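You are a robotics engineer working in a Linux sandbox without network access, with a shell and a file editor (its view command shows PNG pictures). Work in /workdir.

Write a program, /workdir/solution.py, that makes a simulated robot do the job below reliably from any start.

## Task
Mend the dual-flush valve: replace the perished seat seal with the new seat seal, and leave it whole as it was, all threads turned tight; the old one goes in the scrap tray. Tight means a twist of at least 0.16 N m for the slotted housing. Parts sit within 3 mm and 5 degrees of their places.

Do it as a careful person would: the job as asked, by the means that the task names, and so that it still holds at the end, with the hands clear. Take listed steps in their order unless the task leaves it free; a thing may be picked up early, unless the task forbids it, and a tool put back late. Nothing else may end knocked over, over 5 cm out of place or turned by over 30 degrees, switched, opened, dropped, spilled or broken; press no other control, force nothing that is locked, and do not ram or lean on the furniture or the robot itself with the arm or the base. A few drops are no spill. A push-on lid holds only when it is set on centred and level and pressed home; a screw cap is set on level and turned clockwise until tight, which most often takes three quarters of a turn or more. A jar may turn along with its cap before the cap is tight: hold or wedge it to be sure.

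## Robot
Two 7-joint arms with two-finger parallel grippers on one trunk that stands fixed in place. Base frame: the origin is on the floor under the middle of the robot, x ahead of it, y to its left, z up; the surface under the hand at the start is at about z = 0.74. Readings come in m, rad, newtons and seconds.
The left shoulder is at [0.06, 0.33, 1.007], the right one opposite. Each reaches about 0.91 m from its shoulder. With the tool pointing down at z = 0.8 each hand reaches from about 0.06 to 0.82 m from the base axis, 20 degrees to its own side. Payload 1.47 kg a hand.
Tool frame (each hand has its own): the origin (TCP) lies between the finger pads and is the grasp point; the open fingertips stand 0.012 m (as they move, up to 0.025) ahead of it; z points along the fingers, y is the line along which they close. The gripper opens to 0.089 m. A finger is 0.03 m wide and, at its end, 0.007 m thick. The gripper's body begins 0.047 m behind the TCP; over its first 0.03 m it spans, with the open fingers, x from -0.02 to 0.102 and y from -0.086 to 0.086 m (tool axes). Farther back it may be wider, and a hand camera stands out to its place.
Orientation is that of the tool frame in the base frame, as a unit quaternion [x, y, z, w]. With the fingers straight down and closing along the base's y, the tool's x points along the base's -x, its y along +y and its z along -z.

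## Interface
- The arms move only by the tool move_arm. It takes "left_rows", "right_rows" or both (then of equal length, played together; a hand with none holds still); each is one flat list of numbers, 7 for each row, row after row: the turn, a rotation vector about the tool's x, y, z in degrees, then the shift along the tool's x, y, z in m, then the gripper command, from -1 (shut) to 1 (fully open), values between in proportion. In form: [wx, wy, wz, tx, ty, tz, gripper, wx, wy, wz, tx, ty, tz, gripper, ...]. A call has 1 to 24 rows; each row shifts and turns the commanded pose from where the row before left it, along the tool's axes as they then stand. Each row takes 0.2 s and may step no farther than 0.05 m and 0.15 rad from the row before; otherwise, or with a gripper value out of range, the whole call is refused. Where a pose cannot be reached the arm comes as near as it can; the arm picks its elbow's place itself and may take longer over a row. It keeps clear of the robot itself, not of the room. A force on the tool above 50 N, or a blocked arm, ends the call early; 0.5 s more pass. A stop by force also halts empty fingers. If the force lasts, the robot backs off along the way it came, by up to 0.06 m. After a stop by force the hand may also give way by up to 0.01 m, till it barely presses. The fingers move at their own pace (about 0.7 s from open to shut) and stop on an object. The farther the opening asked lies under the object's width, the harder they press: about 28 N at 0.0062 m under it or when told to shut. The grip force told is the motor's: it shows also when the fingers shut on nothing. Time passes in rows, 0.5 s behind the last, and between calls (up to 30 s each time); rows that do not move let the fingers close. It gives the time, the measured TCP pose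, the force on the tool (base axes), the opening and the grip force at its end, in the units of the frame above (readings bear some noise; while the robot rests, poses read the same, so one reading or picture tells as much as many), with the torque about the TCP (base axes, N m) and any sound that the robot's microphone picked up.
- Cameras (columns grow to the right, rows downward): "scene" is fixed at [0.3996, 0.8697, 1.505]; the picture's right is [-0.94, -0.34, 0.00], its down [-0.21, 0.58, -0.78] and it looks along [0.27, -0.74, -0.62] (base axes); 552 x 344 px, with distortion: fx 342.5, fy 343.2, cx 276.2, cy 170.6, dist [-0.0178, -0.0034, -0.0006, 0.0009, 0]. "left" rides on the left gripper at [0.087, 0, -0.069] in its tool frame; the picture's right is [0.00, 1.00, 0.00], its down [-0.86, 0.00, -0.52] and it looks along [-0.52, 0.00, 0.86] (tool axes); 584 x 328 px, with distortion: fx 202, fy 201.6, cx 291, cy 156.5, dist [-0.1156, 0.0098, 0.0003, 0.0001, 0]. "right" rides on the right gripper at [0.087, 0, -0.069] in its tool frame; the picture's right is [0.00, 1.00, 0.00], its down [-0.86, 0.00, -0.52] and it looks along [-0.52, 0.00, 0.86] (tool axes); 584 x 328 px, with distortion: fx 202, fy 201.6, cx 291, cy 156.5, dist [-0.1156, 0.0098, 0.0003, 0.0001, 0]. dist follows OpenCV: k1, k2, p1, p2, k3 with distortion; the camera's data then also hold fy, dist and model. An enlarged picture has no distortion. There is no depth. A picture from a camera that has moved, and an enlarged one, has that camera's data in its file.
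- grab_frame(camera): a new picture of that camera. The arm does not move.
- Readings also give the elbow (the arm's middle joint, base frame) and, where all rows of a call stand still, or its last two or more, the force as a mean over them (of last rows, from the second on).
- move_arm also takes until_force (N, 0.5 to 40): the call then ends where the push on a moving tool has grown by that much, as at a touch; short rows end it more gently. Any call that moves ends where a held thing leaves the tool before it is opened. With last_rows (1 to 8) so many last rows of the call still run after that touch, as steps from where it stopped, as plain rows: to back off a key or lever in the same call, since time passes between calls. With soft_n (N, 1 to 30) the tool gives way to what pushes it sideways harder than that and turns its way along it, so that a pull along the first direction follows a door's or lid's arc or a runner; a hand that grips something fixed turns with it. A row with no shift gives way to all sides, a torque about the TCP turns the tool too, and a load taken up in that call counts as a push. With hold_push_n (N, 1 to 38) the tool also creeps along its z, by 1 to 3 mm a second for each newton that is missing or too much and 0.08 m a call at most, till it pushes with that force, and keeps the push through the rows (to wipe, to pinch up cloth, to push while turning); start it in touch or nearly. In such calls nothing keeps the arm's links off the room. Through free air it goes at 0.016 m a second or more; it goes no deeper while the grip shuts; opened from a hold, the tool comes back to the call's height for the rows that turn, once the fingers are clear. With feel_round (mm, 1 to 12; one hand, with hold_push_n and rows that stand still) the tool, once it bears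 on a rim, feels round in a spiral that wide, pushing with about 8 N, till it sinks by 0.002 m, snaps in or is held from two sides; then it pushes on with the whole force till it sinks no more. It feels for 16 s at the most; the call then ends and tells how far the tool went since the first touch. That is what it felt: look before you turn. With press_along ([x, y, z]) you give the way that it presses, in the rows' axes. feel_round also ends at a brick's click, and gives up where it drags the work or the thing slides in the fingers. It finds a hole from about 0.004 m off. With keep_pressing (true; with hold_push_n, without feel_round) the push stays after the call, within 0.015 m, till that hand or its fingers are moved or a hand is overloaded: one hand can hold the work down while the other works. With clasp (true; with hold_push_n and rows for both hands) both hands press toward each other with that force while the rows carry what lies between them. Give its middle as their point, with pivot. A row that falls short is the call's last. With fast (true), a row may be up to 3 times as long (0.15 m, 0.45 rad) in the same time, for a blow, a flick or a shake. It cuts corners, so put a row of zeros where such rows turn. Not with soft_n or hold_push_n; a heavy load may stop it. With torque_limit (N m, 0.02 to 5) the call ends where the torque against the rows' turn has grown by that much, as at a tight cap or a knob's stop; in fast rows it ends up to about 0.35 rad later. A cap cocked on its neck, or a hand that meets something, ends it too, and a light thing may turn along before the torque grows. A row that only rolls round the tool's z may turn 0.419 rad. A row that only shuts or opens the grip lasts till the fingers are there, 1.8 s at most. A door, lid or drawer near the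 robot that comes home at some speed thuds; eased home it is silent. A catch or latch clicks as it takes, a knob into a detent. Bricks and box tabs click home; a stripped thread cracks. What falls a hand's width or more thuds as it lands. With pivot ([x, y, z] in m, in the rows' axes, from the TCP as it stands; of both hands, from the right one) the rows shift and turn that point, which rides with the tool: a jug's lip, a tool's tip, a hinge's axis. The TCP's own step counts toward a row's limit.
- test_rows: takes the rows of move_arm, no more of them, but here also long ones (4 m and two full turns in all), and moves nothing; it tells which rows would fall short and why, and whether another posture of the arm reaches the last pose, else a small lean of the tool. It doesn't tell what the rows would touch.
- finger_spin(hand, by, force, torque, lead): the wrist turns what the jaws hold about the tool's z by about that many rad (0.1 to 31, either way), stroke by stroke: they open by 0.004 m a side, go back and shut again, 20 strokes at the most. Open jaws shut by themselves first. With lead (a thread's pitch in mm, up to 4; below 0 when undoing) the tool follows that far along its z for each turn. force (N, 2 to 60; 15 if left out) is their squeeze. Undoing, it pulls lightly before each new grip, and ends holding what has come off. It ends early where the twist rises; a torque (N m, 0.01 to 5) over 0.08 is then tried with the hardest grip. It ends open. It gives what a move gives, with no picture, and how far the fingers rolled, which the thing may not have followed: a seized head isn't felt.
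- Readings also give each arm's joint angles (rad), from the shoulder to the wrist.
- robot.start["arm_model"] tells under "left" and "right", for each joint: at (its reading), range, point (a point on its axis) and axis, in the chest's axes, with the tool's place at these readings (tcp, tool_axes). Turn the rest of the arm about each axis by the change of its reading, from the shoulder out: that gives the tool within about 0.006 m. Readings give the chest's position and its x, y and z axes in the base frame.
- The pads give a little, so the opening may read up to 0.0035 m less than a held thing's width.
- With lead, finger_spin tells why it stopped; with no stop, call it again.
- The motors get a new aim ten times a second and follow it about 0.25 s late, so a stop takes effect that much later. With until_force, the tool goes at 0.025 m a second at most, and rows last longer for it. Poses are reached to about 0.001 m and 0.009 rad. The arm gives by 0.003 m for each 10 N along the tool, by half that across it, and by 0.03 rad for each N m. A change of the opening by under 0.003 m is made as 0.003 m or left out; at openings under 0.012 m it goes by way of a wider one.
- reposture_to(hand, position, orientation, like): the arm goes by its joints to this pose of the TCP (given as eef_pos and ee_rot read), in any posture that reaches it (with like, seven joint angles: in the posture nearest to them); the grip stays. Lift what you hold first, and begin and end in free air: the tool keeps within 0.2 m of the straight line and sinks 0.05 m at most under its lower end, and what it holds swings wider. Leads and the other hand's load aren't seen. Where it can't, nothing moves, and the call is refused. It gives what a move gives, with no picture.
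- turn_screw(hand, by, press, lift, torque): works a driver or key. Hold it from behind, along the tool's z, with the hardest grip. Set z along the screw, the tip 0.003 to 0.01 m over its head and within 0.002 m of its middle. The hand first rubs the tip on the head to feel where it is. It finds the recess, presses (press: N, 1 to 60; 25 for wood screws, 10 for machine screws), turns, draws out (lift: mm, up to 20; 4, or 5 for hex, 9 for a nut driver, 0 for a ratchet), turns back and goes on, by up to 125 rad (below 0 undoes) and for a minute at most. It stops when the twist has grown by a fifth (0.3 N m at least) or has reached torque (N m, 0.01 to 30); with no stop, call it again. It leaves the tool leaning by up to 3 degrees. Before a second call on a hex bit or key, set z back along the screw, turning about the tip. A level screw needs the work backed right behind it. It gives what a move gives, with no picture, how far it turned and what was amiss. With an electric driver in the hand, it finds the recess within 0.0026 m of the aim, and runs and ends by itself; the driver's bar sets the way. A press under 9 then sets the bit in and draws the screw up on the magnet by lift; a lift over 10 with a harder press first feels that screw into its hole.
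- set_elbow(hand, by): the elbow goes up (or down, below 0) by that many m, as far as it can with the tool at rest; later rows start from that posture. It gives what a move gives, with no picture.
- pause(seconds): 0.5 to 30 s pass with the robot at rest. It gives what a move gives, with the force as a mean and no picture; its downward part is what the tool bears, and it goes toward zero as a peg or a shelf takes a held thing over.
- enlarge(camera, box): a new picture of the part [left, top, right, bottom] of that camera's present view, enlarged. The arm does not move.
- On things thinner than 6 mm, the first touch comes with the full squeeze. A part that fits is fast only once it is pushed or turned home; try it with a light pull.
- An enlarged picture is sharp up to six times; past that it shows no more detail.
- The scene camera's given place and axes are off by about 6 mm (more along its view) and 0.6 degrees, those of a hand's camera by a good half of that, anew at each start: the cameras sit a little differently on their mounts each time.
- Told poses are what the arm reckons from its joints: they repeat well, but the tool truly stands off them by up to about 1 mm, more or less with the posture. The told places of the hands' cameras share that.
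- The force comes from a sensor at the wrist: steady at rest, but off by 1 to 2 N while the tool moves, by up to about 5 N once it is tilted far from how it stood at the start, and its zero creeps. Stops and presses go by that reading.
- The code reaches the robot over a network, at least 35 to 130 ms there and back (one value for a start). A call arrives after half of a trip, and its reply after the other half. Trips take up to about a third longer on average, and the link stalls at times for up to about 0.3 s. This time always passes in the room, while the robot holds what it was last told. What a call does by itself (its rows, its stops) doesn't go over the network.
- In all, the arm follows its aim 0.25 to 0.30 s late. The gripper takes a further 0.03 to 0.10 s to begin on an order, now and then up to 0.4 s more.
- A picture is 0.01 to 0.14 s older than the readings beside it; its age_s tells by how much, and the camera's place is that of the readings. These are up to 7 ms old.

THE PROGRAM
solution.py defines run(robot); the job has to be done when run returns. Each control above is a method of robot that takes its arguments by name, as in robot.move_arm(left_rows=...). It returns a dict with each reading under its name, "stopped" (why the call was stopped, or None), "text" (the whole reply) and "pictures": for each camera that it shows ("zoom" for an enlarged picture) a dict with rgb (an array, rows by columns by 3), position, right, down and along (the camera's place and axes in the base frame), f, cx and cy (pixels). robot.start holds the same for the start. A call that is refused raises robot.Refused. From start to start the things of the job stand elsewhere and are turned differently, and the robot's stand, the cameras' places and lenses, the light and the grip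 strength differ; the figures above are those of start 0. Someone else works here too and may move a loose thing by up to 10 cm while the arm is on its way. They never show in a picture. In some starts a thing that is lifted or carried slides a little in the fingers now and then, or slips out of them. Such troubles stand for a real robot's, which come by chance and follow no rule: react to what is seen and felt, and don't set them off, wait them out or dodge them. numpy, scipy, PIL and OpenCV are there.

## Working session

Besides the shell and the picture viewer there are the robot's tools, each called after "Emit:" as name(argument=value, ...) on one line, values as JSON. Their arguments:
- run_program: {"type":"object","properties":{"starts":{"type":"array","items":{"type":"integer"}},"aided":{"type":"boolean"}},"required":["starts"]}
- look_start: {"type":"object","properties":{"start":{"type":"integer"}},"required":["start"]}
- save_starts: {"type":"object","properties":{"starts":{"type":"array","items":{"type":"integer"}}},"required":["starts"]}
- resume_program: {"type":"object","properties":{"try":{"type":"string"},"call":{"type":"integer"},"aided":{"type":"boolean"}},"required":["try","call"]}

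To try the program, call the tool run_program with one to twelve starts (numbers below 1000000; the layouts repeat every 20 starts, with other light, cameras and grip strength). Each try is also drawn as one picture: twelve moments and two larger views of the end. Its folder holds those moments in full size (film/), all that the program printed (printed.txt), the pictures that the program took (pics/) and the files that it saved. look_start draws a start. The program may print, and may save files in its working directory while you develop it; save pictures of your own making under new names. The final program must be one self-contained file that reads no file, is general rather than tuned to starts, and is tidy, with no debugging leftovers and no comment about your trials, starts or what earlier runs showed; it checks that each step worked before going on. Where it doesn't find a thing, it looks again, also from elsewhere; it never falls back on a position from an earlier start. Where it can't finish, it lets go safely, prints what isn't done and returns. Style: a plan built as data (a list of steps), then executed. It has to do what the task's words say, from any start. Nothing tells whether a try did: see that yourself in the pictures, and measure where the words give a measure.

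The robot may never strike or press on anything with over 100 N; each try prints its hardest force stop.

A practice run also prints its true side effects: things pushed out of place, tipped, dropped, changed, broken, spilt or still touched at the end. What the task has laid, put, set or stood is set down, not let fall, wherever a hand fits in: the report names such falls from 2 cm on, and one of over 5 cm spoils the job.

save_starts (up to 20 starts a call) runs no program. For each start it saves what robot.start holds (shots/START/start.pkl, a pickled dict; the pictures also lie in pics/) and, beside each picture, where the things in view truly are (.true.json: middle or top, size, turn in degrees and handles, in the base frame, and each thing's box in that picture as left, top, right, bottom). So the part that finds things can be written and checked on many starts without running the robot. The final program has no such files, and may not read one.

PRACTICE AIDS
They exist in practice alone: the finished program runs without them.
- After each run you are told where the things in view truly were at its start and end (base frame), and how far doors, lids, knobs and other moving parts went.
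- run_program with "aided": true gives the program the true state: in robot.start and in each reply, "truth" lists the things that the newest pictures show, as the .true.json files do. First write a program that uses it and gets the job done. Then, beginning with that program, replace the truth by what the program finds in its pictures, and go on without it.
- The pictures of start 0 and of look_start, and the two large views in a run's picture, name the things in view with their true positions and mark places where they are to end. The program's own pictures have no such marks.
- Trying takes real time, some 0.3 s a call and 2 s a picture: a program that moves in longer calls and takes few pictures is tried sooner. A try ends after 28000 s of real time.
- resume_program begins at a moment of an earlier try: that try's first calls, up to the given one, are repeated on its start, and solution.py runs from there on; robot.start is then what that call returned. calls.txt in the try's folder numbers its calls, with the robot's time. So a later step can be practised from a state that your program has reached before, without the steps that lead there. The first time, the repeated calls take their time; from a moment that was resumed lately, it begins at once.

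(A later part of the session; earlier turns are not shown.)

```bash
cd /workdir; sed -n 1,400p dev/p2.py
```

```text
# ---------------------------------------------------------------- the arms

FULL_GAP = 0.0888
PAD = 0.015             # half a finger's width
LEAN = 42               # degrees: the gripper's body clears the tube, and its camera the table
SWING = 16              # degrees by which a hand heads outward, away from its wrist's stop
SWINGS = (16, 8, 26, 36, 46, 58, 72, 0, -12, -25)
SWIFT, FAST, BRISK, SLOW = 0.0499, 0.04, 0.005, 0.0025      # m a row
EASY_POSTURE = [1.2, -0.5, -0.45, 1.7, -0.25, 1.9, -2.4]


class Mishap(Exception):
    """Something went wrong that another try may put right."""


def fingertips(gap):
    """How far the fingertips stand ahead of the TCP at this opening."""
    return float(np.interp(gap, [0.022, 0.036, 0.046, 0.058, 0.07, FULL_GAP],
                           [0.025, 0.0246, 0.0236, 0.0217, 0.019, 0.0123]))


def hand_balls(gap):
    """Balls (x, y, z, radius) in the tool's axes that cover the fingers, the gripper's body and its camera."""
    tip, y = fingertips(gap), gap / 2
    half = np.array([[-0.01, y + 0.004, tip - 0.005, 0.006], [0.01, y + 0.004, tip - 0.005, 0.006],
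                     [-0.009, y + 0.007, tip - 0.025, 0.008], [0.009, y + 0.007, tip - 0.025, 0.008],
                     [0.0, y + 0.012, -0.03, 0.016], [0.0, 0.055, -0.07, 0.026],
                     [0.087, 0.015, -0.076, 0.016], [0.087, 0.04, -0.076, 0.016],
                     [0.045, 0.015, -0.09, 0.02], [0.0, 0.015, -0.1, 0.036], [0.0, 0.0, -0.17, 0.048]])
    return np.concatenate([half, half * [1, -1, 1, 1]])


def pinch_place(part, base, axes):
    """Where the TCP is when the fingers' lowest corner is on the part's axis at its pinch height."""
    return base + part.pinch * UP - axes @ [PAD, 0, fingertips(part.width)]


class Arm:
    """One arm with its gripper and camera. Moves are reckoned from where it last reported to be."""

    def __init__(self, robot, side):
        self.robot, self.side, self.reading = robot, side, robot.start
        self.outward = 1 if side == "left" else -1
        chest_axes = np.array(robot.start["chest axes"])
        self.shoulder = robot.start["chest position"] + robot.start["arm_model"][side]["point"][0] @ chest_axes
        self.opening = FULL_GAP
        self.frame = robot.start["pictures"][side]
        told = View(self.frame)
        self.mount = self.axes.T @ (told.eye - self.position), self.axes.T @ told.axes

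    def read(self, name):
        return np.array(self.reading[f"{self.side}_{name}"])

    @property
    def position(self):
        return self.read("eef_pos")

    @property
    def axes(self):
        return Rotation.from_quat(self.read("ee_rot")).as_matrix()

    @property
    def ahead(self):
        return level_axes(self.axes)[:, 0]

    @property
    def gap(self):
        return float(self.read("finger_gap"))

    @property
    def pressing(self):
        return self.read("gripper_force") > 0.45

    def facing(self, point, lean, swing=SWING):
        x, y, _ = point - self.shoulder
        return tool_axes(math.degrees(math.atan2(y, x)) + self.outward * swing, lean)

    def rows(self, stops, pace, turn_pace=0.13):
        rows, position, axes = [], self.position, self.axes
        for goal, goal_axes in stops:
            turn = Rotation.from_matrix(axes.T @ goal_axes).as_rotvec()
            count = max(1, math.ceil(max(np.linalg.norm(goal - position) / pace, np.linalg.norm(turn) / turn_pace)))
            for _ in range(count):
                rows.append([*np.degrees(turn / count), *((goal - position) @ axes / count)])
                axes = axes @ spin(turn / count)
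            position = goal
        return rows

    def packed(self, rows):
        grip = min(1.0, 2 * self.opening / FULL_GAP - 1)
        return {f"{self.side}_rows": [float(number) for row in rows for number in (*row, grip)]}

    def reaches(self, *stops):
        return "every row is in reach" in self.robot.test_rows(**self.packed(self.rows(stops, 1.0, 1.5)))["text"]

    def play(self, rows, **limit):
        """Run the rows; True if a limit ended them, or a report of a loss while the fingers still press on rubber."""
        for first in range(0, len(rows), 24):
            self.reading = self.robot.move_arm(**self.packed(rows[first:first + 24]), **limit)
            why = self.reading["stopped"]
            if why and limit and ("as was asked" in why or "torque" in why):
                return True
            if why and "left the tool" in why and self.opening and self.pressing:
                return True
            if why or "out of reach" in self.reading["text"]:
                raise Mishap(why or "a pose was out of reach")
        return False

    def move(self, *stops, pace=FAST):
        if self.play(self.rows(stops, pace)):
            self.play(self.rows(stops[-1:], pace))

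    def shift(self, step, pace=FAST):
        self.move((self.position + step, self.axes), pace=pace)

    def feel(self, step, force, pace=BRISK):
        """Shift until done or until something pushes back with this force; True if something did."""
        return self.play(self.rows([(self.position + step, self.axes)], pace), until_force=force)

    def creep(self, goal, force=6, pace=BRISK):
        """Go to a place close to things, along a way that should be free."""
        for _ in range(2):
            if not self.feel(goal - self.position, force, pace):
                return
        raise Mishap("something is in the hand's way")

    def roll(self, degrees, pace=20, lead=0.0, **limit):
        """Turn about the tool's z, advancing by lead for each turn; True if the limit ended it."""
        count = math.ceil(abs(degrees) / pace)
        return self.play([[0, 0, degrees / count, 0, 0, lead * degrees / count / 360]] * count if count else [], **limit)

    def set_opening(self, opening):
        self.opening = opening
        self.play([[0.0] * 6])

    def reposture(self, position, axes):
        try:
            self.reading = self.robot.reposture_to(hand=self.side, position=position.tolist(), like=EASY_POSTURE,
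                                                   orientation=Rotation.from_matrix(axes).as_quat().tolist())
        except self.robot.Refused as refusal:
            raise Mishap(f"no posture to be had: {refusal}") from refusal

    def view(self, picture):
        eye, axes = self.mount
        return View(picture, self.position + self.axes @ eye, self.axes @ axes)

    def look(self, at=None, radius=None):
        """A whole picture, or an enlarged one of a ball of this radius round a point."""
        if at is not None:
            whole = self.view(self.frame)
            half = whole.size / whole.size[1] * whole.focal[0] * radius / max((at - whole.eye) @ whole.axes[:, 2], 0.05)
            if half[1] < 0.45 * whole.size[1]:
                middle = np.clip(whole.project(at), half, whole.size - half)
                box = [int(round(edge)) for edge in (*(middle - half), *(middle + half))]
                return self.view(self.robot.enlarge(camera=self.side, box=box)["pictures"]["zoom"])
        return self.view(self.robot.grab_frame(camera=self.side)["pictures"][self.side])

    def calibrate(self):
        """Learn how the camera truly sits from where it sees its own open fingers; True if it did."""
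        self.set_opening(FULL_GAP)
        eye, axes = self.mount
        picture = self.look(self.position + self.axes @ [0, 0, -0.003], 0.04).picture
        view, fingers = View(picture, eye, axes), OpenFingers()
        shifts = lattice((-0.0105, 0.0105, 0.0015), (-0.0105, 0.0105, 0.0015), (-0.015, 0.015, 0.0025)) @ axes.T
        guess = match(view, fingers, None, shifts, slack=0.001)
        found = fit(view, fingers, guess, [0.005] * 3, [0.35] * 3, Fix(np.zeros(3)))
        if found.quality > 0.7:
            self.mount = found.axes.T @ (eye - found.base), found.axes.T @ axes
        return found.quality > 0.7


# ---------------------------------------------------------------- the job

@dataclass(frozen=True)
class Post:
    """An upright cylinder that stands for something to keep clear of."""
    place: np.ndarray
    radius: float
    top: float
    bears: bool = False     # things may lie on it


def clearance(balls, posts):
    """The least distance between any of the balls (x, y, z, radius) and any of the posts."""
    gaps = [np.maximum(apart(balls, np.append(post.place, 0)) - post.radius, balls[..., 2] - post.top) - balls[..., 3]
            for post in posts]
    return np.min(gaps, axis=(0, -1))


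def placed_balls(gap, position, axes):
    balls = hand_balls(gap)
    return np.column_stack([position + balls[:, :3] @ axes.T, balls[:, 3]])


class Job:
    """What is known about the bench, and the actions that the plan is made of."""

    def __init__(self, robot):
        self.robot = robot
        self.arms = [Arm(robot, side) for side in ("left", "right")]
        self.arm = self.main = self.arms[0]
        self.calibrated = set()
        self.table = TABLE
        self.tube = self.tray = self.board = self.bench_view = None
        self.on_tube = {part: part.seat for part in (CAP, COLLAR, HOUSING, RING, FLOAT, DISC, OLD_SEAL)}
        self.lying = {}         # parts off the valve: where each was last seen
        self.held = self.hold = None    # the part in the hand, and its place in the tool's axes
        self.wound = 0.0        # degrees by which the wrist is rolled over the housing

    # -------- getting about

    def safe_height(self):
        """The TCP's height at which the hand and what it holds pass over everything."""
        return self.table + TUBE_HEIGHT + 0.066 + (max(self.held.pinch, 0.0) if self.held else 0.0)

    def rise(self):
        if self.arm.position[2] < self.safe_height() - 0.005:
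            self.arm.move((at_height(self.arm.position, self.safe_height()), self.arm.axes))

    def above(self, position):
        return at_height(position, max(position[2], self.safe_height()))

    def travel(self, position, axes):
        """Go over everything to a place above this one."""
        self.rise()
        if not self.arm.reaches((self.above(position), axes)):
            self.untwist(position, axes)
        self.arm.move((self.above(position), axes))

    def untwist(self, position, axes):
        """Go by the joints to well above a place, in the arm's easiest posture."""
        height = self.safe_height() + 0.06
        self.arm.move((at_height(self.arm.position, height), self.arm.axes))
        self.arm.reposture(at_height(position, height), axes)

    def descend(self, position):
        """Go straight down, gently from the height of the tallest loose part on."""
        gentle = position[2] + min(0.13, max(0.02, self.table + 0.17 - position[2]))
        gentle = max(gentle, self.safe_height() - 0.13) if self.held else gentle
        if self.arm.position[2] > gentle:
            self.arm.move((at_height(position, gentle), self.arm.axes))
        self.arm.creep(position, 8)

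    def rest(self, arm):
        """Put an arm away at its own side."""
        position = at_height(arm.shoulder + [0.3, 0.1 * arm.outward, 0], self.table + 0.43)
        axes = arm.facing(position, 0, 25)
        if arm.position[2] < position[2] - 0.08:
            arm.move((at_height(arm.position, max(arm.position[2], self.safe_height())), arm.axes))
        if arm.read("joint angles")[6] < 0 and arm.reaches((position, axes)):
            arm.move((position, axes))
        else:
            arm.reposture(position, axes)

    def use(self, arm):
        """Work with this arm from now on."""
        if arm is not self.arm:
            self.rest(self.arm)
            self.arm = arm
        for step in ([0, 0, 0], [-0.04, 0.05, 0], [0.08, 0.0, 0.0]):
            if arm not in self.calibrated:
                arm.shift(np.array(step) * [1, -arm.outward, 1])
                if arm.calibrate():
                    self.calibrated.add(arm)
        if arm not in self.calibrated:
            raise Mishap("the camera can't make out its own fingers")

    def use_best_for(self, point):
        """Take the other arm only where the main one reaches badly and it reaches both this and the valve."""
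        def strain(arm):
            return max(apart(arm.shoulder, point), apart(arm.shoulder, self.tube), 1.22 - apart(arm.shoulder, point))
        self.use(self.main if strain(self.main) < 0.84 else min(self.arms, key=strain))

    def overlook(self, point, radius=None):
        """Look down on a point from the safe height."""
        arm = self.arm
        out = unit((point - arm.shoulder) * [1, 1, 0])
        distance = apart(point, arm.shoulder)
        position = self.above(arm.shoulder * [1, 1, 0] + out * np.clip(distance - 0.1, 0.38, 0.62))
        slope = math.degrees(math.atan2(position[2] + 0.04 - point[2], (point - position) @ out + 0.1))
        self.travel(position, arm.facing(point, np.clip(76 - slope, 0, LEAN), 10))
        return arm.look(point if radius else None, radius)

    def lookouts(self, around):
        """Points to look down on, one after the other, until the whole bench has been seen."""
        points = lattice((0.4, 0.66, 0.26), (-0.5, 0.5, 0.25), (self.table, self.table, 1))
        for point in sorted(points, key=lambda point: apart(point, around)):
            arm = self.arm
            if not self.held and apart(point, arm.shoulder) > 0.9:
                self.use(min(self.arms, key=lambda arm: apart(point, arm.shoulder)))
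            yield self.overlook(point)

    # -------- keeping clear

    def posts(self, but=None):
        posts = [Post(self.tube, 0.114, self.table + 0.013, True), Post(self.tube, 0.06, self.table + 0.073),
                 Post(self.tube, 0.03 if HOUSING in self.on_tube else 0.012, self.tube[2]),
                 Post(self.tray, 0.092, self.table + 0.036, True), Post(self.board, 0.083, self.table + 0.025, True)]
        return posts + [Post(fix.base, part.shape.radius, fix.base[2] + part.shape.height)
                        for part, fix in self.lying.items() if part is not but]

    def approach(self, part, base, lean=LEAN):
        """The tool's axes with which the hand has room, and the arm reach, to pinch a part that stands here."""
        posts = [post for post in self.posts(part) if not (post.bears and apart(post.place, base) < post.radius)]
        options = []
        for order, swing in enumerate(SWINGS):
            axes = self.arm.facing(base, lean, swing)
            position = pinch_place(part, base, axes)
            room = clearance(placed_balls(part.opening, position, axes), posts)
            if room > 0.002:
                options.append((0.001 * order - min(room, 0.02), position, axes))
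        self.rise()
        for _ in range(2):
            for _, position, axes in sorted(options, key=lambda option: option[0]):
                if self.arm.reaches((self.above(position), axes), (position, axes)):
                    return axes
            if options:
                self.untwist(self.arm.position, self.arm.axes)
        raise Mishap(f"the hand can't get at the place of the {part.name}")

    def free_spot(self, part):
        """A bare place on the table near the valve that is in the way of nothing."""
        arm, posts = self.arm, self.posts(part)
        spots = at_height(self.tube, self.table) + lattice((-0.32, -0.08, 0.02), (-0.46, 0.46, 0.02), (0, 0, 1))
        spots = spots[np.abs(apart(spots, arm.shoulder) - 0.6) < 0.14]
        rim = self.bench_view.project(spots[:, None] + lattice((-0.06, 0.06, 0.02), (-0.04, 0.04, 0.02), (0, 0, 1)))
        bare = np.mean(sample(self.bench_view.tint("table"), rim) * self.bench_view.shows(rim), -1)
        visits = [(other, fix.base, 0.0) for other, fix in self.lying.items() if other is not part]
        visits += [(OLD_SEAL, self.tray, 0.0)] + [(OLD_SEAL, self.tube + OLD_SEAL.seat * UP, back) for back in (0, 0.06)]
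        hands = []
        for other, base, back in visits:
            axes = arm.facing(base, LEAN)
            hands.append(placed_balls(other.opening, pinch_place(other, base, axes) - back * level_axes(axes)[:, 0], axes))

        def cost(spot):
            axes = arm.facing(spot, LEAN)
            rooms = (clearance(placed_balls(part.opening, pinch_place(part, spot, axes), axes), posts),
                     clearance(np.concatenate(hands), [Post(spot, part.shape.radius, spot[2] + part.shape.height)]),
                     min(apart(spot, post.place) - post.radius for post in posts) - part.shape.radius - 0.035)
            wanted = 0.08 if part is HOUSING else 0.04
            return apart(spot, self.tube) + sum(4 * max(0, wanted - room) + 40 * max(0, 0.015 - room) for room in rooms)

        if not np.any(bare > 0.85):
            raise Mishap("no bare place on the table is to be seen")
        return min(spots[bare > 0.85], key=cost)

    # -------- finding things

    def bench_grid(self, z, around=None, radius=0.14, step=0.003):
        if around is None:
            return lattice((0.15, 0.95, 0.004), (-0.85, 0.85, 0.004), (z, z, 1))
        return at_height(around, z) + lattice((-radius, radius, step), (-radius, radius, step), (0, 0, 1))

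    def spot_valve(self, view):
        """The tube's top, from a blue cap with a yellow collar under it; None if the view has none."""
        tops = self.bench_grid(self.table + TUBE_HEIGHT)
        collars = tops + (COLLAR.seat + 0.01) * UP + COLLAR.shape.radius * unit((view.eye - tops) * [1, 1, 0])
        yellow = cv2.dilate(view.tint(COLLAR.colour), np.ones((5, 5)))
        tops = tops[sample(yellow, view.project(collars)) > 0.5]
        found = len(tops) and match(view, CAP.shape, CAP.colour, tops + CAP.seat * UP, slack=0.004)
        return found.base - CAP.seat * UP if found and found.quality > 0.55 else None

    def spot_tray(self, view, around=None):
        """The middle of the scrap tray; None if the view doesn't show it whole."""
        found = match(view, TRAY, "red", self.bench_grid(self.table, around, 0.16, 0.006), slack=0.02)
        points = self.bench_grid(self.table + TRAY.height / 2, found.base, 0.13, 0.002)
        red = (sample(view.tint("red"), view.project(points)) > 0.5).astype(np.uint8).reshape(131, 131)
        count, labels = cv2.connectedComponents(cv2.morphologyEx(red, cv2.MORPH_CLOSE, np.ones((3, 3))))
        if found.quality < 0.6 or count < 2:
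            return None
        tray = points[labels.ravel() == 1 + np.bincount(labels.ravel())[1:].argmax(), :2]
        middle, sides, _ = cv2.minAreaRect((tray * 1000).astype(np.float32))
        return np.array([middle[0] / 1000, middle[1] / 1000, self.table]) if 105 < min(sides) < 175 else None

    def spot_part(self, view, part, around=None):
        """Where a part stands on the bench, roughly; None if the view doesn't show it."""
        level = self.table + (PEDESTAL if part is NEW_SEAL else 0.0)
        grid = self.bench_grid(level, around)
        if self.tube is not None:
            grid = grid[apart(grid, self.tube) > 0.045]
        found = match(view, RING_FACE if part is RING else part.shape, part.colour, grid, slack=0.003)
        return found if found.quality > 0.55 else None

    def first_seen(self, spot, views, what):
        for view in views:
            found = spot(view)
            if found is not None:
                return found
        raise Mishap(f"the {what} is nowhere to be seen")

    def views_from(self, first_views, around):
        yield from first_views
        yield from self.lookouts(around)

    def find_tray(self):
        def views():
            yield self.overlook(self.tray)
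            yield from self.lookouts(self.tray)
```

```bash
cd /workdir; sed -n 401,900p dev/p2.py
```

```text
        self.tray = self.first_seen(self.spot_tray, views(), "scrap tray")

    def find_lying(self, part):
        """Look for a part round where it was last seen, then all over the bench."""
        last = self.lying[part].base
        self.use_best_for(last)
        self.arm.opening = FULL_GAP
        found = self.spot_part(self.overlook(last, 0.14), part, last)
        self.lying[part] = found or self.first_seen(lambda view: self.spot_part(view, part), self.lookouts(last), part.name)

    def measure(self, part, near):
        """Where exactly a part stands that is close before the hand; None if it isn't there."""
        view = self.arm.look(near + part.shape.height / 2 * UP, 0.022 + 0.6 * part.shape.height + 0.006)
        frame, shape = level_axes(self.arm.axes), RING_FACE if part is RING else part.shape
        grid = near + lattice((-0.016, 0.016, 0.002), (-0.016, 0.016, 0.002), (0, 0, 1)) @ frame.T
        guess = match(view, shape, part.colour, grid, frame)
        found = best_fit(view, Shape(shape.drums), guess, [0.006, 0.005, 0.003])
        return found if guess.quality > 0.35 and found.quality > 0.5 else None

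    def measure_on_tube(self, part, reach=0.008):
        """Where a part sits on the tube, seen from the hand's place before it; None if it isn't there."""
        seat, frame = self.tube + part.seat * UP, level_axes(self.arm.axes)
        view = self.arm.look(seat + (part.shape.height + reach) / 2 * UP, 0.03 + (part.shape.height + reach) / 2)
        grid = seat + lattice((0, 0, 1), (-0.002, 0.002, 0.001), (-0.003, reach, 0.001)) @ frame.T
        guess = match(view, part.shape, None if part.colour == "grey" else part.colour, grid, frame, 0.0015)
        found = best_fit(view, part.shape, guess, [0.001, 0.0015, 0.003], [3, 3, 0], Fix(at_height(seat, guess.base[2]), frame))
        return found if guess.quality > 0.4 and found.quality > 0.5 else None

    def gauge(self):
        """Measure how the held part sits in the fingers; gives the picture."""
        arm, part = self.arm, self.held
        expected = Fix(arm.position + arm.axes @ self.hold.base, level_axes(arm.axes))
        view = arm.look(expected.base + (part.shape.height / 2 - 0.008) * UP, 0.028 + 0.45 * part.shape.height)
        shape = Squashed(part.shape, min(arm.gap / part.width, 1.0)) if part.rubber else part.shape
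        grid = expected.base + lattice((0, 0, 1), (0, 0, 1), (-0.016, 0.008, 0.0005))
        guess = match(view, shape, None if part.colour == "grey" else part.colour, grid, expected.axes, 0.0012)
        found = best_fit(view, shape, guess, [0.001 if part.rubber else 0.003, 0.0004, 0.006], [0.5, 5, 0], expected)
        if guess.quality < 0.25 or found.quality < 0.35 or not self.holding():
            raise Mishap(f"the {part.name} isn't seen in the fingers")
        self.hold = Fix(arm.axes.T @ (found.base - arm.position), arm.axes.T @ found.axes, found.quality)
        return view

    # -------- taking and leaving parts

    def holding(self):
        return self.arm.pressing if self.held.rubber else abs(self.arm.gap - self.held.width) < 0.0025

    def close_on(self, part, base):
        arm = self.arm
        self.held = part
        self.hold = Fix(arm.axes.T @ (base - arm.position) * [1, 0, 1], arm.axes.T @ level_axes(arm.axes))
        arm.set_opening(part.grip)
        if not self.holding():
            self.let_go()
            raise Mishap(f"the fingers missed the {part.name}")
        self.on_tube.pop(part, None)
        self.lying.pop(part, None)

    def let_go(self, opening=None):
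        self.arm.set_opening(opening or self.held.opening)
        self.held = None

    def held_base(self):
        return self.arm.position + self.arm.axes @ self.hold.base

    def stand_before_valve(self, part, level):
        """Bring the open hand to a little before where it would pinch a part on the tube."""
        arm = self.arm
        axes = arm.facing(self.tube, LEAN)
        position = pinch_place(part, self.tube + level * UP, axes)
        before = position - 0.06 * level_axes(axes)[:, 0]
        arm.opening = part.opening
        if apart(arm.position, before) > 0.01 or np.trace(axes.T @ arm.axes) < 2.99:
            self.travel(before, axes)
        self.descend(before)
        return position

    def pull_off(self, part):
        """Pinch a part on the tube and lift it over the tube's top."""
        arm, level = self.arm, self.on_tube[part]
        arm.creep(self.stand_before_valve(part, level))
        del self.on_tube[part]
        self.lying[part] = Fix(at_height(self.tube, self.table))
        self.close_on(part, self.tube + level * UP)
        if arm.feel(0.014 * UP, 25 if part is CAP else 14, 0.004):
            self.let_go()
            self.on_tube[part] = level
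            arm.shift(-0.06 * arm.ahead, 0.015)
            if part is HOUSING:
                self.unscrew(120)
            raise Mishap(f"the {part.name} doesn't come off")
        if part.rubber:     # it goes soft as it leaves the tube, and would drop back if that took long
            arm.shift(0.249 * UP, SWIFT)
        else:
            arm.shift((self.tube[2] + 0.018 - self.held_base()[2]) * UP, 0.012)
        self.gauge()
        if self.held_base()[2] < self.tube[2] + 0.008:
            arm.shift(0.012 * UP, 0.012)

    def pick_up(self, part):
        """Pinch a part that stands on the bench and lift it."""
        for _ in range(4):
            self.find_lying(part)
            near = self.lying[part].base
            self.use_best_for(near)
            axes = self.approach(part, near)
            self.arm.opening = part.opening
            waiting = pinch_place(part, near, axes) + self.standoff(part, axes)
            self.travel(waiting, axes)
            self.descend(waiting)
            found = self.measure(part, near)
            if found:
                break
        else:
            raise Mishap(f"the {part.name} isn't where it seemed to be")
        arm, self.lying[part] = self.arm, found
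        position = pinch_place(part, found.base, axes)
        position[2] = max(position[2], pinch_place(part, at_height(found.base, self.table + 0.001 - part.pinch), axes)[2])
        arm.creep(position + 0.004 * UP if part is HOUSING else at_height(position, arm.position[2]))
        arm.creep(position + 0.005 * UP, 4)
        if arm.feel(position - arm.position, 3, SLOW):
            arm.shift(0.001 * UP)
        self.close_on(part, found.base)
        arm.shift(0.03 * UP, FAST if part.rubber else 0.006)
        if part.squeeze != part.grip:
            arm.set_opening(part.squeeze)
        self.gauge()

    @staticmethod
    def standoff(part, axes):
        """From where the hand pinches a part to where its camera sees the part whole."""
        return level_axes(axes) @ ([-0.055, 0, 0.01] if part is HOUSING else [0, 0, 0.035 + part.shape.height / 4])

    def take(self, part):
        if self.held is part:
            return
        if part in self.lying and apart(self.lying[part].base, self.tube) < 0.045:
            self.use(self.main)
            self.stand_before_valve(part, part.seat)
            found = self.measure_on_tube(part, 0.02)
            if found:
                self.on_tube[part] = found.base[2] - self.tube[2]
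                del self.lying[part]
        if part in self.on_tube:
            self.pull_off(part)
        else:
            self.pick_up(part)

    def lower_onto(self, base, axes):
        """Carry the held part to a place and bring it down until it rests there."""
        arm = self.arm
        position = base - axes @ self.hold.base
        self.travel(position, axes)
        self.descend(position + 0.014 * UP)
        for _ in range(3):
            arm.feel((position[2] - 0.005 - arm.position[2]) * UP, 2.5, SLOW)
            if arm.position[2] < position[2] + 0.005:
                return
        raise Mishap(f"something is under the {self.held.name}")

    def set_down(self):
        """Stand the held part on a free spot of the table."""
        arm, part = self.arm, self.held
        spot = self.free_spot(part)
        axes = self.approach(part, spot)
        self.lower_onto(spot, axes)
        self.lying[part] = Fix(at_height(self.held_base(), self.table))
        self.let_go()
        arm.creep(arm.position + self.standoff(part, axes))
        found = self.measure(part, self.lying[part].base)
        if not found:
            raise Mishap(f"the {part.name} doesn't stand where it was set down")
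        self.lying[part] = found

    def slip_on(self):
        """Lower the held part over the tube to its seat and leave it there."""
        arm, part = self.arm, self.held
        axes = arm.facing(self.tube, LEAN)
        over = self.tube + 0.014 * UP - axes @ self.hold.base
        self.travel(over, axes)
        arm.creep(over)
        view, tube = self.gauge(), Fix(self.tube, level_axes(axes))
        if part is not HOUSING:
            grid = self.tube + lattice((0, 0, 1), (-0.003, 0.003, 0.001), (-0.003, 0.003, 0.001)) @ tube.axes.T
            seen = fit(view, TUBE, match(view, TUBE, None, grid, tube.axes, 0.001), [0.001, 0.002, 0.002], prior=tube)
            tube = seen if seen.quality > 0.7 else tube
        for _ in range(2):
            arm.creep(arm.position + tube.base + 0.004 * UP - self.held_base(), pace=SLOW)
        self.slide_down(tube.base[2] + part.seat)
        self.on_tube[part] = part.seat
        self.let_go()
        arm.shift(0.003 * UP)
        arm.shift(-0.06 * arm.ahead, 0.015)

    def slide_down(self, seat):
        """Lower the held part to this height, giving way to whatever pushes it sideways."""
        arm, part = self.arm, self.held
        unloaded, stalls = arm.read("contact_force"), 0
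        snug = seat + (0.009 if part is CAP else 0.003)
        while arm.feel((snug - self.held_base()[2]) * UP, 5, 0.003) and self.held_base()[2] > snug:
            push = (arm.read("contact_force") - unloaded) * [1, 1, 0]
            stalls += 1
            if stalls > 8:
                raise Mishap(f"the {part.name} catches on its way down")
            arm.shift(0.0007 * push / max(np.linalg.norm(push), 0.5) + 0.0005 * UP)
        press, beyond = (18, 0.008) if part is CAP else (3, 0.002) if part.rubber else (5, 0.004)
        arm.feel((seat - beyond - self.held_base()[2]) * UP, press, 0.002)

    # -------- the thread

    def straddle(self):
        """Put the open fingers round the housing from above; gives the height at which the palm meets the tube."""
        self.use(self.main)
        arm = self.arm
        axes = arm.facing(self.tube, 0)
        ahead, entry = level_axes(axes)[:, 0], self.tube - 0.037 * UP
        arm.opening, self.wound = 0.079, 0.0
        if apart(arm.position, entry - 0.07 * ahead) > 0.03:
            self.travel(entry - 0.07 * ahead, arm.facing(self.tube, 30))
        arm.move((entry - 0.07 * ahead + 0.013 * UP, arm.facing(self.tube, 20)), (entry - 0.05 * ahead, axes))
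        arm.creep(entry, 8)
        arm.opening = 0.072
        for _ in range(3):
            touched = arm.feel((self.tube[2] - 0.053 - arm.position[2]) * UP, 2.5, 0.002)
            if abs(arm.position[2] - (self.tube[2] - 0.046)) < 0.0035 and touched:
                return arm.position[2]
        raise Mishap("the palm doesn't find the tube's top")

    def wind(self, goal, pace=20, lead=0.0, **limit):
        """Roll the wrist to this angle (degrees, clockwise from above); True if the limit ended it."""
        before, turn = self.arm.axes, goal - self.wound
        try:
            return self.arm.roll(turn, pace, lead, **limit)
        finally:
            rolled = math.degrees(math.atan2(self.arm.axes[:, 0] @ before[:, 1], self.arm.axes[:, 0] @ before[:, 0]))
            self.wound += turn / 2 + (rolled - turn / 2 + 180) % 360 - 180

    def grip_housing(self, angle, height):
        arm = self.arm
        arm.shift((height - arm.position[2]) * UP)
        self.wind(angle)
        arm.shift(at_height(self.tube, height) - arm.position)
        arm.set_opening(0.0)
        if abs(arm.gap - HOUSING.width) > 0.003:
            raise Mishap("the fingers missed the housing")

    def unstraddle(self):
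        arm = self.arm
        arm.set_opening(0.079)
        arm.shift((self.tube[2] - 0.037 - arm.position[2]) * UP)
        self.wind(0.0)
        back = arm.position - 0.07 * arm.ahead
        arm.move((back, arm.axes), (back - 0.01 * arm.ahead + 0.02 * UP, arm.facing(self.tube, LEAN)), pace=0.015)

    def stroke_ends(self):
        """The wrist angles between which it turns the housing: anticlockwise end first."""
        return (-STROKE, 0.0) if self.main.outward > 0 else (0.0, STROKE)

    # -------- the plan's actions

    def survey(self):
        start = [View(self.robot.start["pictures"][camera]) for camera in ("left", "right", "scene")]
        for arm in self.arms:
            self.rest(arm)
        middle = np.array([0.6, 0.0, self.table])
        tube = self.first_seen(self.spot_valve, self.views_from(start, middle), "valve")
        self.main = min(self.arms, key=lambda arm: apart(arm.shoulder, tube))
        self.use(self.main)
        self.bench_view = self.overlook(at_height(tube, self.table) - [0.17, 0, 0])
        views = [self.bench_view, *start]
        self.tray = self.first_seen(self.spot_tray, self.views_from(views, tube), "scrap tray")
        seal = self.first_seen(lambda view: self.spot_part(view, NEW_SEAL), self.views_from(views, tube), NEW_SEAL.name)
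        self.lying[NEW_SEAL], self.board = seal, seal.base
        self.use(self.main)
        axes = self.arm.facing(tube, LEAN)
        frame = level_axes(axes)
        for back, up, doubt in ((0.09, 0.075, 0.024), (0.045, 0.015, 0.006)):
            position = pinch_place(CAP, tube + CAP.seat * UP, axes) + frame @ [-back, 0, up]
            if up > 0.05:
                self.travel(position, axes)
            self.arm.move((position, axes), pace=0.02)
            view = self.arm.look(tube - 0.02 * UP, 0.04 + doubt)
            grid = tube + CAP.seat * UP + lattice(*[(-doubt, doubt, doubt / 8)] * 3) @ frame.T
            cap = match(view, CAP.shape, CAP.colour, grid, frame, 0.0015 + doubt / 24)
            found = best_fit(view, VALVE_HEAD, Fix(cap.base - CAP.seat * UP, frame), [0.02] * 3)
            if cap.quality < 0.6 or found.quality < 0.7:
                raise Mishap("the valve's head isn't where it seemed to be")
            tube = found.base
        self.tube, self.table = tube, tube[2] - TUBE_HEIGHT

    def park(self, part):
        """Take a part off the valve and stand it on the table."""
        self.take(part)
        self.set_down()

    def unscrew(self, degrees=THREAD_TURN):
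        palm = self.straddle()
        low, high = self.stroke_ends()
        for done in np.arange(0, degrees, STROKE):
            self.grip_housing(high, palm + 0.002)
            self.wind(high - 25, 4, THREAD_PITCH)
            self.wind(max(low, high - (degrees - done)), lead=THREAD_PITCH)
            self.arm.set_opening(0.072)
        self.unstraddle()

    def scrap(self, part):
        """Lay a part in the scrap tray."""
        self.use_best_for(self.tray)
        self.take(part)
        arm = self.arm
        self.find_tray()
        axes = self.approach(part, self.tray + 0.004 * UP, 32)
        self.lower_onto(self.tray + 0.006 * UP, axes)
        self.lying[part] = Fix(self.tray + 0.004 * UP)
        self.let_go(part.width + 0.008)
        arm.creep(arm.position + 0.04 * UP)
        self.check_scrapped(part)

    def check_scrapped(self, part):
        self.use_best_for(self.tray)
        self.arm.opening = FULL_GAP
        self.find_tray()
        found = self.spot_part(self.arm.look(self.tray, 0.1), part, self.tray)
        if not found or apart(found.base, self.tray) > 0.06:
            raise Mishap(f"the {part.name} isn't seen in the scrap tray")

    def refit(self, part):
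        """Put a part on the valve and see that it sits in its place."""
        self.take(part)
        self.slip_on()
        if part is not HOUSING:
            self.check_seated(part)

    def check_seated(self, part):
        found = self.measure_on_tube(part)
        if not found:
            del self.on_tube[part]
            self.lying[part] = Fix(at_height(self.tube, self.table))
            raise Mishap(f"the {part.name} isn't seen on the valve")
        level = found.base[2] - self.tube[2]
        if abs(level - part.seat) > 0.0025 or found.tilt > 6:
            self.on_tube[part] = max(level, part.seat)
            raise Mishap(f"the {part.name} isn't down on its seat")

    def tighten(self):
        arm = self.main
        palm = self.straddle()
        low, high = self.stroke_ends()
        for _ in range(6):
            self.grip_housing(low, palm + 0.004)
            unloaded = arm.read("ft_torque")[2]
            if self.wind(high, 12, THREAD_PITCH, torque_limit=0.1):
                for _ in range(16):
                    if abs(arm.read("ft_torque")[2] - unloaded) > TIGHT:
                        self.unstraddle()
                        return
                    self.wind(self.wound + 2.5)
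            arm.set_opening(0.072)
        self.unstraddle()
        raise Mishap("the housing doesn't come tight")

    def stand_clear(self):
        self.rise()
        self.rest(self.arm)

    def regain(self):
        """After a mishap: end with the hand empty and up in the clear, having set down what it still held."""
        arm = self.arm
        if self.held:
            part, last = self.held, at_height(self.held_base(), self.table)
            arm.feel(0.02 * UP, 15)
            self.rise()
            try:
                self.gauge()
            except Mishap:
                if not self.holding():
                    self.let_go()
                    self.lying[part] = Fix(last)
                    return
            self.set_down()
        elif self.tube is not None and apart(arm.position, self.tube) < 0.02 and arm.axes[2, 2] < -0.99:
            self.unstraddle()
        else:
            arm.feel(0.03 * UP, 15)
        self.rise()


# ---------------------------------------------------------------- the plan

TRIES = 5
PLAN = [
    ("find the valve, the new seal and the scrap tray", Job.survey),
    ("take off the top cap", Job.park, CAP),
    ("take off the stop collar", Job.park, COLLAR),
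    ("unscrew the housing", Job.unscrew),
    ("take off the housing", Job.park, HOUSING),
    ("take off the ballast ring", Job.park, RING),
    ("take off the float", Job.park, FLOAT),
    ("take off the lift disc", Job.park, DISC),
    ("lay the perished seal in the scrap tray", Job.scrap, OLD_SEAL),
    ("fit the new seal", Job.refit, NEW_SEAL),
    ("fit the lift disc", Job.refit, DISC),
    ("fit the float", Job.refit, FLOAT),
    ("fit the ballast ring", Job.refit, RING),
    ("fit the housing", Job.refit, HOUSING),
    ("screw the housing tight", Job.tighten),
    ("fit the stop collar", Job.refit, COLLAR),
    ("press on the top cap", Job.refit, CAP),
    ("take the hands clear", Job.stand_clear),
]


def attempt(job, title, action, *parts):
    """Carry out a step, trying again after a mishap; True if it was done."""
    for _ in range(TRIES):
        try:
            action(job, *parts)
            return True
        except (Mishap, job.robot.Refused) as mishap:
            print(f"Trouble while trying to {title}: {mishap}")
        for _ in range(TRIES):
            try:
                job.regain()
                break
            except (Mishap, job.robot.Refused) as mishap:
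                print(f"Trouble while getting clear: {mishap}")
    return False


def run(robot):
    job = Job(robot)
    for number, step in enumerate(PLAN):
        if not attempt(job, *step):
            attempt(job, *PLAN[-1])
            print("Not done: " + "; ".join(title for title, *_ in PLAN[number:-1]))
            return
    print("The valve is mended.")
```

```bash
cd /workdir; cat dev/mk.sh dev/wrap.py dev/mkr.py dev/mkx.py dev/xh.py; echo ------; cat dev/x5.py; echo -----; cat dev/calls.py dev/lm.py dev/slides.py dev/off.py; ls runs | tail -30
```

```text
cd /workdir; cat dev/p1.py dev/p2.py > dev/main.py; if [ "$1" = final ]; then cp dev/main.py solution.py; else cat dev/main.py dev/wrap.py > solution.py; fi; python3 -m py_compile solution.py && echo ok


# ---- development wrapper
import pickle, traceback, time as _time
_LOG=[]; _CALLS=[]; _T={}; _S=dict(t=0,job=None,step='')
def _mm(v): return np.round(np.asarray(v)*1e3,1).tolist()
class _Spy:
    def __init__(s,r): s.r=r; s.start=r.start; s.Refused=r.Refused; s.note(r.start)
    def note(s,rep):
        _S['seen']={t['name'] for t in rep.get('truth',[])}
        for t in rep.get('truth',[]): _T[t['name']]=t
    def __getattr__(s,n):
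        f=getattr(s.r,n)
        def g(**k):
            rep=f(**k)
            if rep.get('pictures'): s.note(rep)
            if 't' in rep: _S['t']=rep['t']
            ex=[l for l in rep['text'].split('\n') if not l.startswith(('t:','left_','right_','chest','left joints','right joints','stopped in')) and 'stops so far' not in l] if n in('move_arm','reposture_to') else []
            if n=='reposture_to' or (n=='test_rows' and 'every row is in reach' not in rep['text']): ex=[n,rep['text'][:150] if n=='test_rows' else '']
            if rep.get('stopped') and 'as was asked' not in rep['stopped']: ex.append(rep['stopped'][:200])
            if ex: print(f"   ! t={_S['t']}",ex)
            _CALLS.append((n,_S['step'],{a:b for a,b in k.items() if 'rows' not in a},{a:b for a,b in rep.items() if a not in('pictures','truth')}))
            for c,p in (rep.get('pictures') or {}).items():
                j=_S['job']; a=j.arm
                _LOG.append(dict(step=_S['step'],t=_S['t'],pic=p,truth={t['name']:t for t in rep.get('truth',[])},pose=(a.position,a.axes),mount=a.mount,gap=a.gap,call=len(_CALLS),tag=traceback.extract_stack()[-3].name))
            return rep
        return g
def _true(part):
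    t=_T.get(part.name)
    if t is None or 'centre' not in t: return None,None
    return np.array(t['centre'])-part.shape.height/2*UP,t
def _rep(tag,job,part,fix):
    B,t=_true(part); F=level_axes(job.arm.axes)
    if fix is None: print(f"  {tag} {part.name[:9]} t={_S['t']} NONE true={t and (t['centre'],t['tilt'])} seen={part.name in _S['seen']}"); return
    if _LOG: _LOG[-1].setdefault('fix',[]).append((part.name,fix.base,fix.axes,fix.quality))
    print(f"  {tag} {part.name[:9]} t={_S['t']} q={fix.quality:.2f} tilt={fix.tilt:.1f}"+(f" err={_mm(F.T@(fix.base-B))} T={t['tilt']} yaw={t['yaw']}" if B is not None else f" at={_mm(fix.base)}"))
def _hook(name,after):
    f=getattr(Job,name)
    def g(job,*a,**k):
        r=f(job,*a,**k); after(job,r,*a); return r
    setattr(Job,name,g)
_hook('measure',lambda j,r,p,*a:_rep('near',j,p,r))
_hook('measure_on_tube',lambda j,r,p,*a:(_rep('seat',j,p,r),r and print('     level',_mm(r.base[2]-j.tube[2]-p.seat))))
_hook('spot_part',lambda j,r,v,p,*a:_rep('spot',j,p,r))
def _g(j,r):
    a=j.arm; F=level_axes(a.axes); _rep('hand',j,j.held,Fix(j.held_base(),a.axes@j.hold.axes,j.hold.quality))
    print('     slide',_mm(F.T@(a.position-pinch_place(j.held,j.held_base(),a.axes))*-1),'gap',a.gap,'gf',a.read('gripper_force'))
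_hook('gauge',_g)
_hook('spot_tray',lambda j,r,*a:print('  tray',r is not None and 'scrap' in _T and _mm((r-_T['scrap']['top'])[:2])))
_hook('free_spot',lambda j,r,*a:print('  spot at',np.round(r[:2]-j.tube[:2],2)))
_hook('slide_down',lambda j,r,seat:print('  down',_mm(j.held_base()[2]-seat),j.arm.read('contact_force'),'stops',sum(1 for c in _CALLS[-25:] if c[1]==_S['step'] and c[3].get('stopped'))))
_hook('straddle',lambda j,r:print('  palm',_mm(r-j.tube[2]),j.arm.read('joint angles').round(2).tolist()))
_un=Job.unstraddle
def _u(j): print('  unstraddle wound',round(j.wound,1),'T',j.arm.read('ft_torque'),'grips',sum(1 for c in _CALLS if c[1]==_S['step'] and 'torque_limit' in c[2])); _un(j)
Job.unstraddle=_u
_STATES=[]; _PARTS={p.name:p for p in (CAP,COLLAR,HOUSING,RING,FLOAT,DISC,OLD_SEAL,NEW_SEAL)}
def _enc(v,job):
    if isinstance(v,Part): return ('@part',v.name)
    if isinstance(v,Arm): return ('@arm',v.side)
    if isinstance(v,Fix): return ('@fix',v.base,v.axes,v.quality)
    if isinstance(v,View): return ('@view',v.picture,v.eye,v.axes)
    if isinstance(v,dict): return ('@dict',[(_enc(a,job),_enc(b,job)) for a,b in v.items()])
    if isinstance(v,(set,list)): return ('@'+type(v).__name__,[_enc(a,job) for a in v])
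    return v
def _dec(v,arms):
    if not(isinstance(v,tuple) and v and isinstance(v[0],str) and v[0][0]=='@'): return v
    k=v[0][1:]
    if k=='part': return _PARTS[v[1]]
    if k=='arm': return arms[v[1]]
    if k=='fix': return Fix(*v[1:])
    if k=='view': return View(*v[1:])
    if k=='dict': return {_dec(a,arms):_dec(b,arms) for a,b in v[1]}
    return dict(set=set,list=list)[k](_dec(a,arms) for a in v[1])
def _save(job,title):
    _STATES.append(dict(title=title,call=len(_CALLS),job={k:_enc(v,job) for k,v in job.__dict__.items() if k!='robot'},arms={a.side:{k:v for k,v in a.__dict__.items() if k not in('robot','reading')} for a in job.arms}))
if '_RESUME' in globals():
    import base64,zlib
    _R=pickle.loads(zlib.decompress(base64.b64decode(_RESUME))); PLAN=PLAN[[s[0] for s in PLAN].index(_R['title']):]
    def _init(job,robot):
        arms={}
        for s,d in _R['arms'].items(): a=arms[s]=Arm.__new__(Arm); a.__dict__.update(d,robot=robot,reading=_R['reading'])
        job.__dict__.update(globals().get('_EXTRA',{})); job.__dict__.update({k:_dec(v,arms) for k,v in _R['job'].items()},robot=robot)
    Job.__init__=_init
_attempt=attempt
def attempt(job,title,action,*parts):
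    _save(job,title); _STATES[-1]['reading']={k:v for k,v in job.arm.reading.items() if k not in('pictures','truth')}
    _S['job']=job; _S['step']=title; print(f"# {title} t={_S['t']} call={len(_CALLS)}")
    r=_attempt(job,title,action,*parts)
    if action.__name__=='survey' and r and 'top cap' in _T: print('  tube err',_mm(level_axes(job.arm.axes).T@(job.tube-[*_T['top cap']['centre'][:2],0.979])),job.arm.side)
    return r
_run=run
def run(robot):
    import io,contextlib
    spy=_Spy(robot); buf=io.StringIO()
    try:
        with contextlib.redirect_stdout(buf):
            try: _run(spy)
            except Exception: print(traceback.format_exc())
    finally:
        open('dev.txt','w').write(buf.getvalue()); pickle.dump(_LOG,open('log.pkl','wb')); pickle.dump(_CALLS,open('calls.pkl','wb')); pickle.dump(_STATES,open('states.pkl','wb'))
        L=buf.getvalue().split('\n'); print('\n'.join([l[:170] for l in L if l.startswith(('Trouble','Not done','The valve')) or 'Error' in l][-8:]))
import pickle,base64,zlib,sys
S=pickle.load(open(f'/workdir/runs/{sys.argv[1]}/states.pkl','rb')); s=[x for x in S if sys.argv[2] in x['title']][0]
for a in s['arms'].values(): a['frame']=dict(a['frame'],rgb=a['frame']['rgb']*0)
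R=lambda f:open('/workdir/dev/'+f).read()
open('/workdir/solution.py','w').write(R('p1.py')+R('p2.py')+'\n_RESUME=%r\n'%base64.b64encode(zlib.compress(pickle.dumps(s)))+R('wrap.py')+(R(sys.argv[3]) if len(sys.argv)>3 else ''))
print(s['title'],'call',s['call'])
import pickle,base64,zlib,sys
L=pickle.load(open(f'/workdir/runs/{sys.argv[1]}/log.pkl','rb'))
fr=[e for e in L if e['tag']=='overlook' and e['pic']['f']<260][-1]['pic']; fr=dict(fr); fr['rgb']=fr['rgb']*0
S=dict(frame=fr,mount=L[-1]['mount'])
R=lambda f:open('/workdir/dev/'+f).read()
open('/workdir/solution.py','w').write(R('p1.py')+R('p2.py')+'\nSTATE=%r\n'%base64.b64encode(zlib.compress(pickle.dumps(S)))+R('xh.py')+R(sys.argv[2]))

import pickle,base64,zlib
def setup(robot,side='left',tube=(0.61,0.16,0.979)):
    S=pickle.loads(zlib.decompress(base64.b64decode(STATE)))
    job=Job.__new__(Job); job.robot=robot
    arm=Arm.__new__(Arm); arm.robot=robot; arm.side=side; arm.reading=robot.start; arm.outward=1 if side=='left' else -1; arm.shoulder=np.array([0.06,0.33*arm.outward,1.007]); arm.opening=0.066; arm.frame=S['frame']; arm.mount=S['mount']
    job.arm=job.main=arm; job.arms=[arm]; job.calibrated={arm}; job.table=0.74; job.tube=np.array(tube); job.held=None; job.lying={}; job.on_tube={}
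    def show(tag,part,quiet=False):
        r=robot.grab_frame(camera=side); t=[t for t in r['truth'] if t['name']==part.name]
        d=t and np.round((np.array(t[0]['centre'])-part.shape.height/2*UP-(arm.position+arm.axes@[PAD,0,fingertips(arm.gap)]))@level_axes(arm.axes)*1e3,1)
        show.d=d; show.t=t
        if not quiet: print(tag,arm.reading['t'],'gap',arm.gap,'gf',arm.read('gripper_force'),'F',arm.read('contact_force'),'rel',d,t and (t[0]['centre'],t[0]['tilt']),(arm.reading['stopped'] or '')[:60])
        return t and np.array(t[0]['centre'])-part.shape.height/2*UP
    def tol(f):
        for _ in range(3):
            try: return f()
            except Mishap as m: print("  alarm",end="")
    return job,arm,show,tol
------
def run(robot):
    job,arm,show,tol=setup(robot)
    part=Part("new seat seal", "orange", drum(0.024, 0.008), -0.158, 0.048, -0.006, 0.041)
    base=np.array([0.623,0.455,0.756]); axes=arm.axes; pos=pinch_place(part,base,axes); arm.set_opening(0.064)
    rng=np.random.default_rng(1); out=[]
    for rep in range(8):
      for sq,pace in ((0.041,0.04),(0.037,0.04),(0.033,0.04),(0.033,0.004),(0.0445,0.04)):
        e=np.append(rng.normal(0,0.0007,2),0)
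        arm.move((pos+e+0.004*UP,axes)); arm.feel(pos+e-arm.position,4); b=show('pre',part,1); t00=show.t[0]['tilt']; tol(lambda:arm.set_opening(sq))
        show('closed',part,1); d0=show.d; g0=arm.gap; t0=show.t and show.t[0]['tilt']
        try: arm.play(arm.rows([(arm.position+(0.039 if pace>0.01 else 0.016)*UP,axes)],pace))
        except Mishap: pass
        b=show('off',part,1)
        print(sq,pace,'pre',t00,'gap',g0,'tilt',t0,'rel',show.d,'gap',arm.gap,'gf',arm.read('gripper_force'),'tilt',show.t and show.t[0]['tilt'])
        if apart(b,base)>0.015: return
        if b[2]>0.765:
            p=arm.position+base-b
            tol(lambda:arm.move((p+0.009*UP,axes))); tol(lambda:arm.feel(-0.011*UP,3,0.003))
        arm.set_opening(0.064)
-----
import pickle,sys,numpy as np
C=pickle.load(open(f'/workdir/runs/{sys.argv[1]}/calls.pkl','rb')); t0,t1=float(sys.argv[2]),float(sys.argv[3]); t=0
side=sys.argv[4] if len(sys.argv)>4 else 'left'
for i,(n,step,k,r) in enumerate(C):
    t=r.get('t',t)
    if t0<=t<=t1 and n!='test_rows':
        g=lambda x:r.get(side+'_'+x)
        print(i+1,n[:7],t,{a:b for a,b in k.items() if a in('until_force','torque_limit','soft_n','hold_push_n')},g('eef_pos'),'F',g('contact_force'),'Tz',g('ft_torque') and g('ft_torque')[2],'gap',g('finger_gap'),'gf',g('gripper_force'),(r.get('stopped') or '')[:70], 'H:'+str(r['heard']) if 'heard' in r else '')
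import sys; sys.path.insert(0,'/workdir/dev')
from off import *
L=load(sys.argv[1]); t0,t1=float(sys.argv[2]),float(sys.argv[3]); tags=sys.argv[4].split(',') if len(sys.argv)>4 and sys.argv[4] else None
BY={p.name:p for p in PARTS.values()}
ims=[]
for e in L:
    if not t0<=e['t']<=t1 or (tags and e['tag'] not in tags): continue
    p,R=e['pose']; eye,ax=e['mount']; v=View(e['pic'],p+R@eye,R@ax)
    items=[(BY[n].shape,Fix(b,a)) for n,b,a,q in e.get('fix',[])]
    im=draw(v,items,1,0.8,f"{e['t']} {e['tag']} "+' '.join(f"{f[3]:.2f}" for f in e.get('fix',[])))
    ims.append(cv2.resize(im,(584,328),interpolation=cv2.INTER_AREA))
print(len(ims)); sheet(ims[:15],3 if len(ims)>4 else 2,'/workdir/m.png')
import sys,re,glob
for r in sys.argv[1:]:
  for f in sorted(glob.glob(f'/workdir/runs/{r}*/dev.txt')):
    L=open(f).read().split('\n'); out=[]
    for i,l in enumerate(L):
        if l.startswith('  hand '):
            v=eval(re.search(r'\[.*?\]',L[i+1]).group()); t=re.search(r't=([\d.]+)',l).group(1); tl=float(re.search(r'tilt=([\d.]+)',l).group(1))
            if max(map(abs,v))>2.4 or tl>2.5: out.append(f"{l[7:14]}@{t} {v} tilt{tl}")
        if 'left the tool' in l and l.startswith('   !'): out.append('ALARM@'+re.search(r't=([\d.]+)',l).group(1))
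    print(f.split('/')[3],'; '.join(out))
import sys,pickle,json; sys.path.insert(0,'/workdir/dev')
from p1 import *
from PIL import Image
PARTS={'cap':CAP,'collar':COLLAR,'housing':HOUSING,'ring':RING,'float':FLOAT,'disc':DISC,'old':OLD_SEAL,'new':NEW_SEAL}
def load(r): return pickle.load(open(f'/workdir/runs/{r}/log.pkl','rb'))
def draw(view,items,scale=1,gamma=0.7,text=''):
    im=(255*np.clip(view.rgb/255.,0,1)**gamma).astype(np.uint8); im=cv2.resize(im,None,fx=scale,fy=scale,interpolation=cv2.INTER_CUBIC)
    for sh,f in items:
        P,T,N,seen=sh.edges(f.base,f.axes,view.eye)
        for (u,v),s in zip((view.project(P)+0.5)*scale-0.5,seen):
            if s and abs(u)<5000 and abs(v)<5000: cv2.circle(im,(int(u*16),int(v*16)),18,(255,0,255),-1,cv2.LINE_AA,4)
    cv2.putText(im,text,(5,18),0,0.5,(255,255,0),1,cv2.LINE_AA)
    return im
def sheet(ims,cols,out):
    H=max(i.shape[0] for i in ims); W=max(i.shape[1] for i in ims)
    ims=[np.pad(i,((0,H-i.shape[0]),(0,W-i.shape[1]),(0,0))) for i in ims]
    while len(ims)%cols: ims.append(np.zeros_like(ims[0]))
    Image.fromarray(np.vstack([np.hstack(ims[i:i+cols]) for i in range(0,len(ims),cols)])).save(out)
def calib(pic,p,R):
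    t=View(pic); eye,axes=R.T@(t.eye-p),R.T@t.axes; v=View(pic,eye,axes)
    sh=lattice((-0.009,0.009,0.0015),(-0.009,0.009,0.0015),(-0.012,0.012,0.003))@axes.T
    g=match(v,OpenFingers(),None,sh,slack=0.0012)
    f=fit(v,OpenFingers(),g,[0.005]*3,[0.35]*3,Fix(np.zeros(3)))
    return f.axes.T@(eye-f.base),f.axes.T@axes,g,f,v,eye,axes
002_start0
003_start0
004_start0
005_start0
006_start0
007_start0
008_start0
009_start0
010_start0
011_start0
012_start0
013_start6
014_start13
014_start6
015_start0
016_start20
017_start20
018_start20
019_start20
020_start20
021_start20
022_start20
023_start20
024_start20
025_start20
026_start20
027_start20
027_start21
027_start22
027_start23
```

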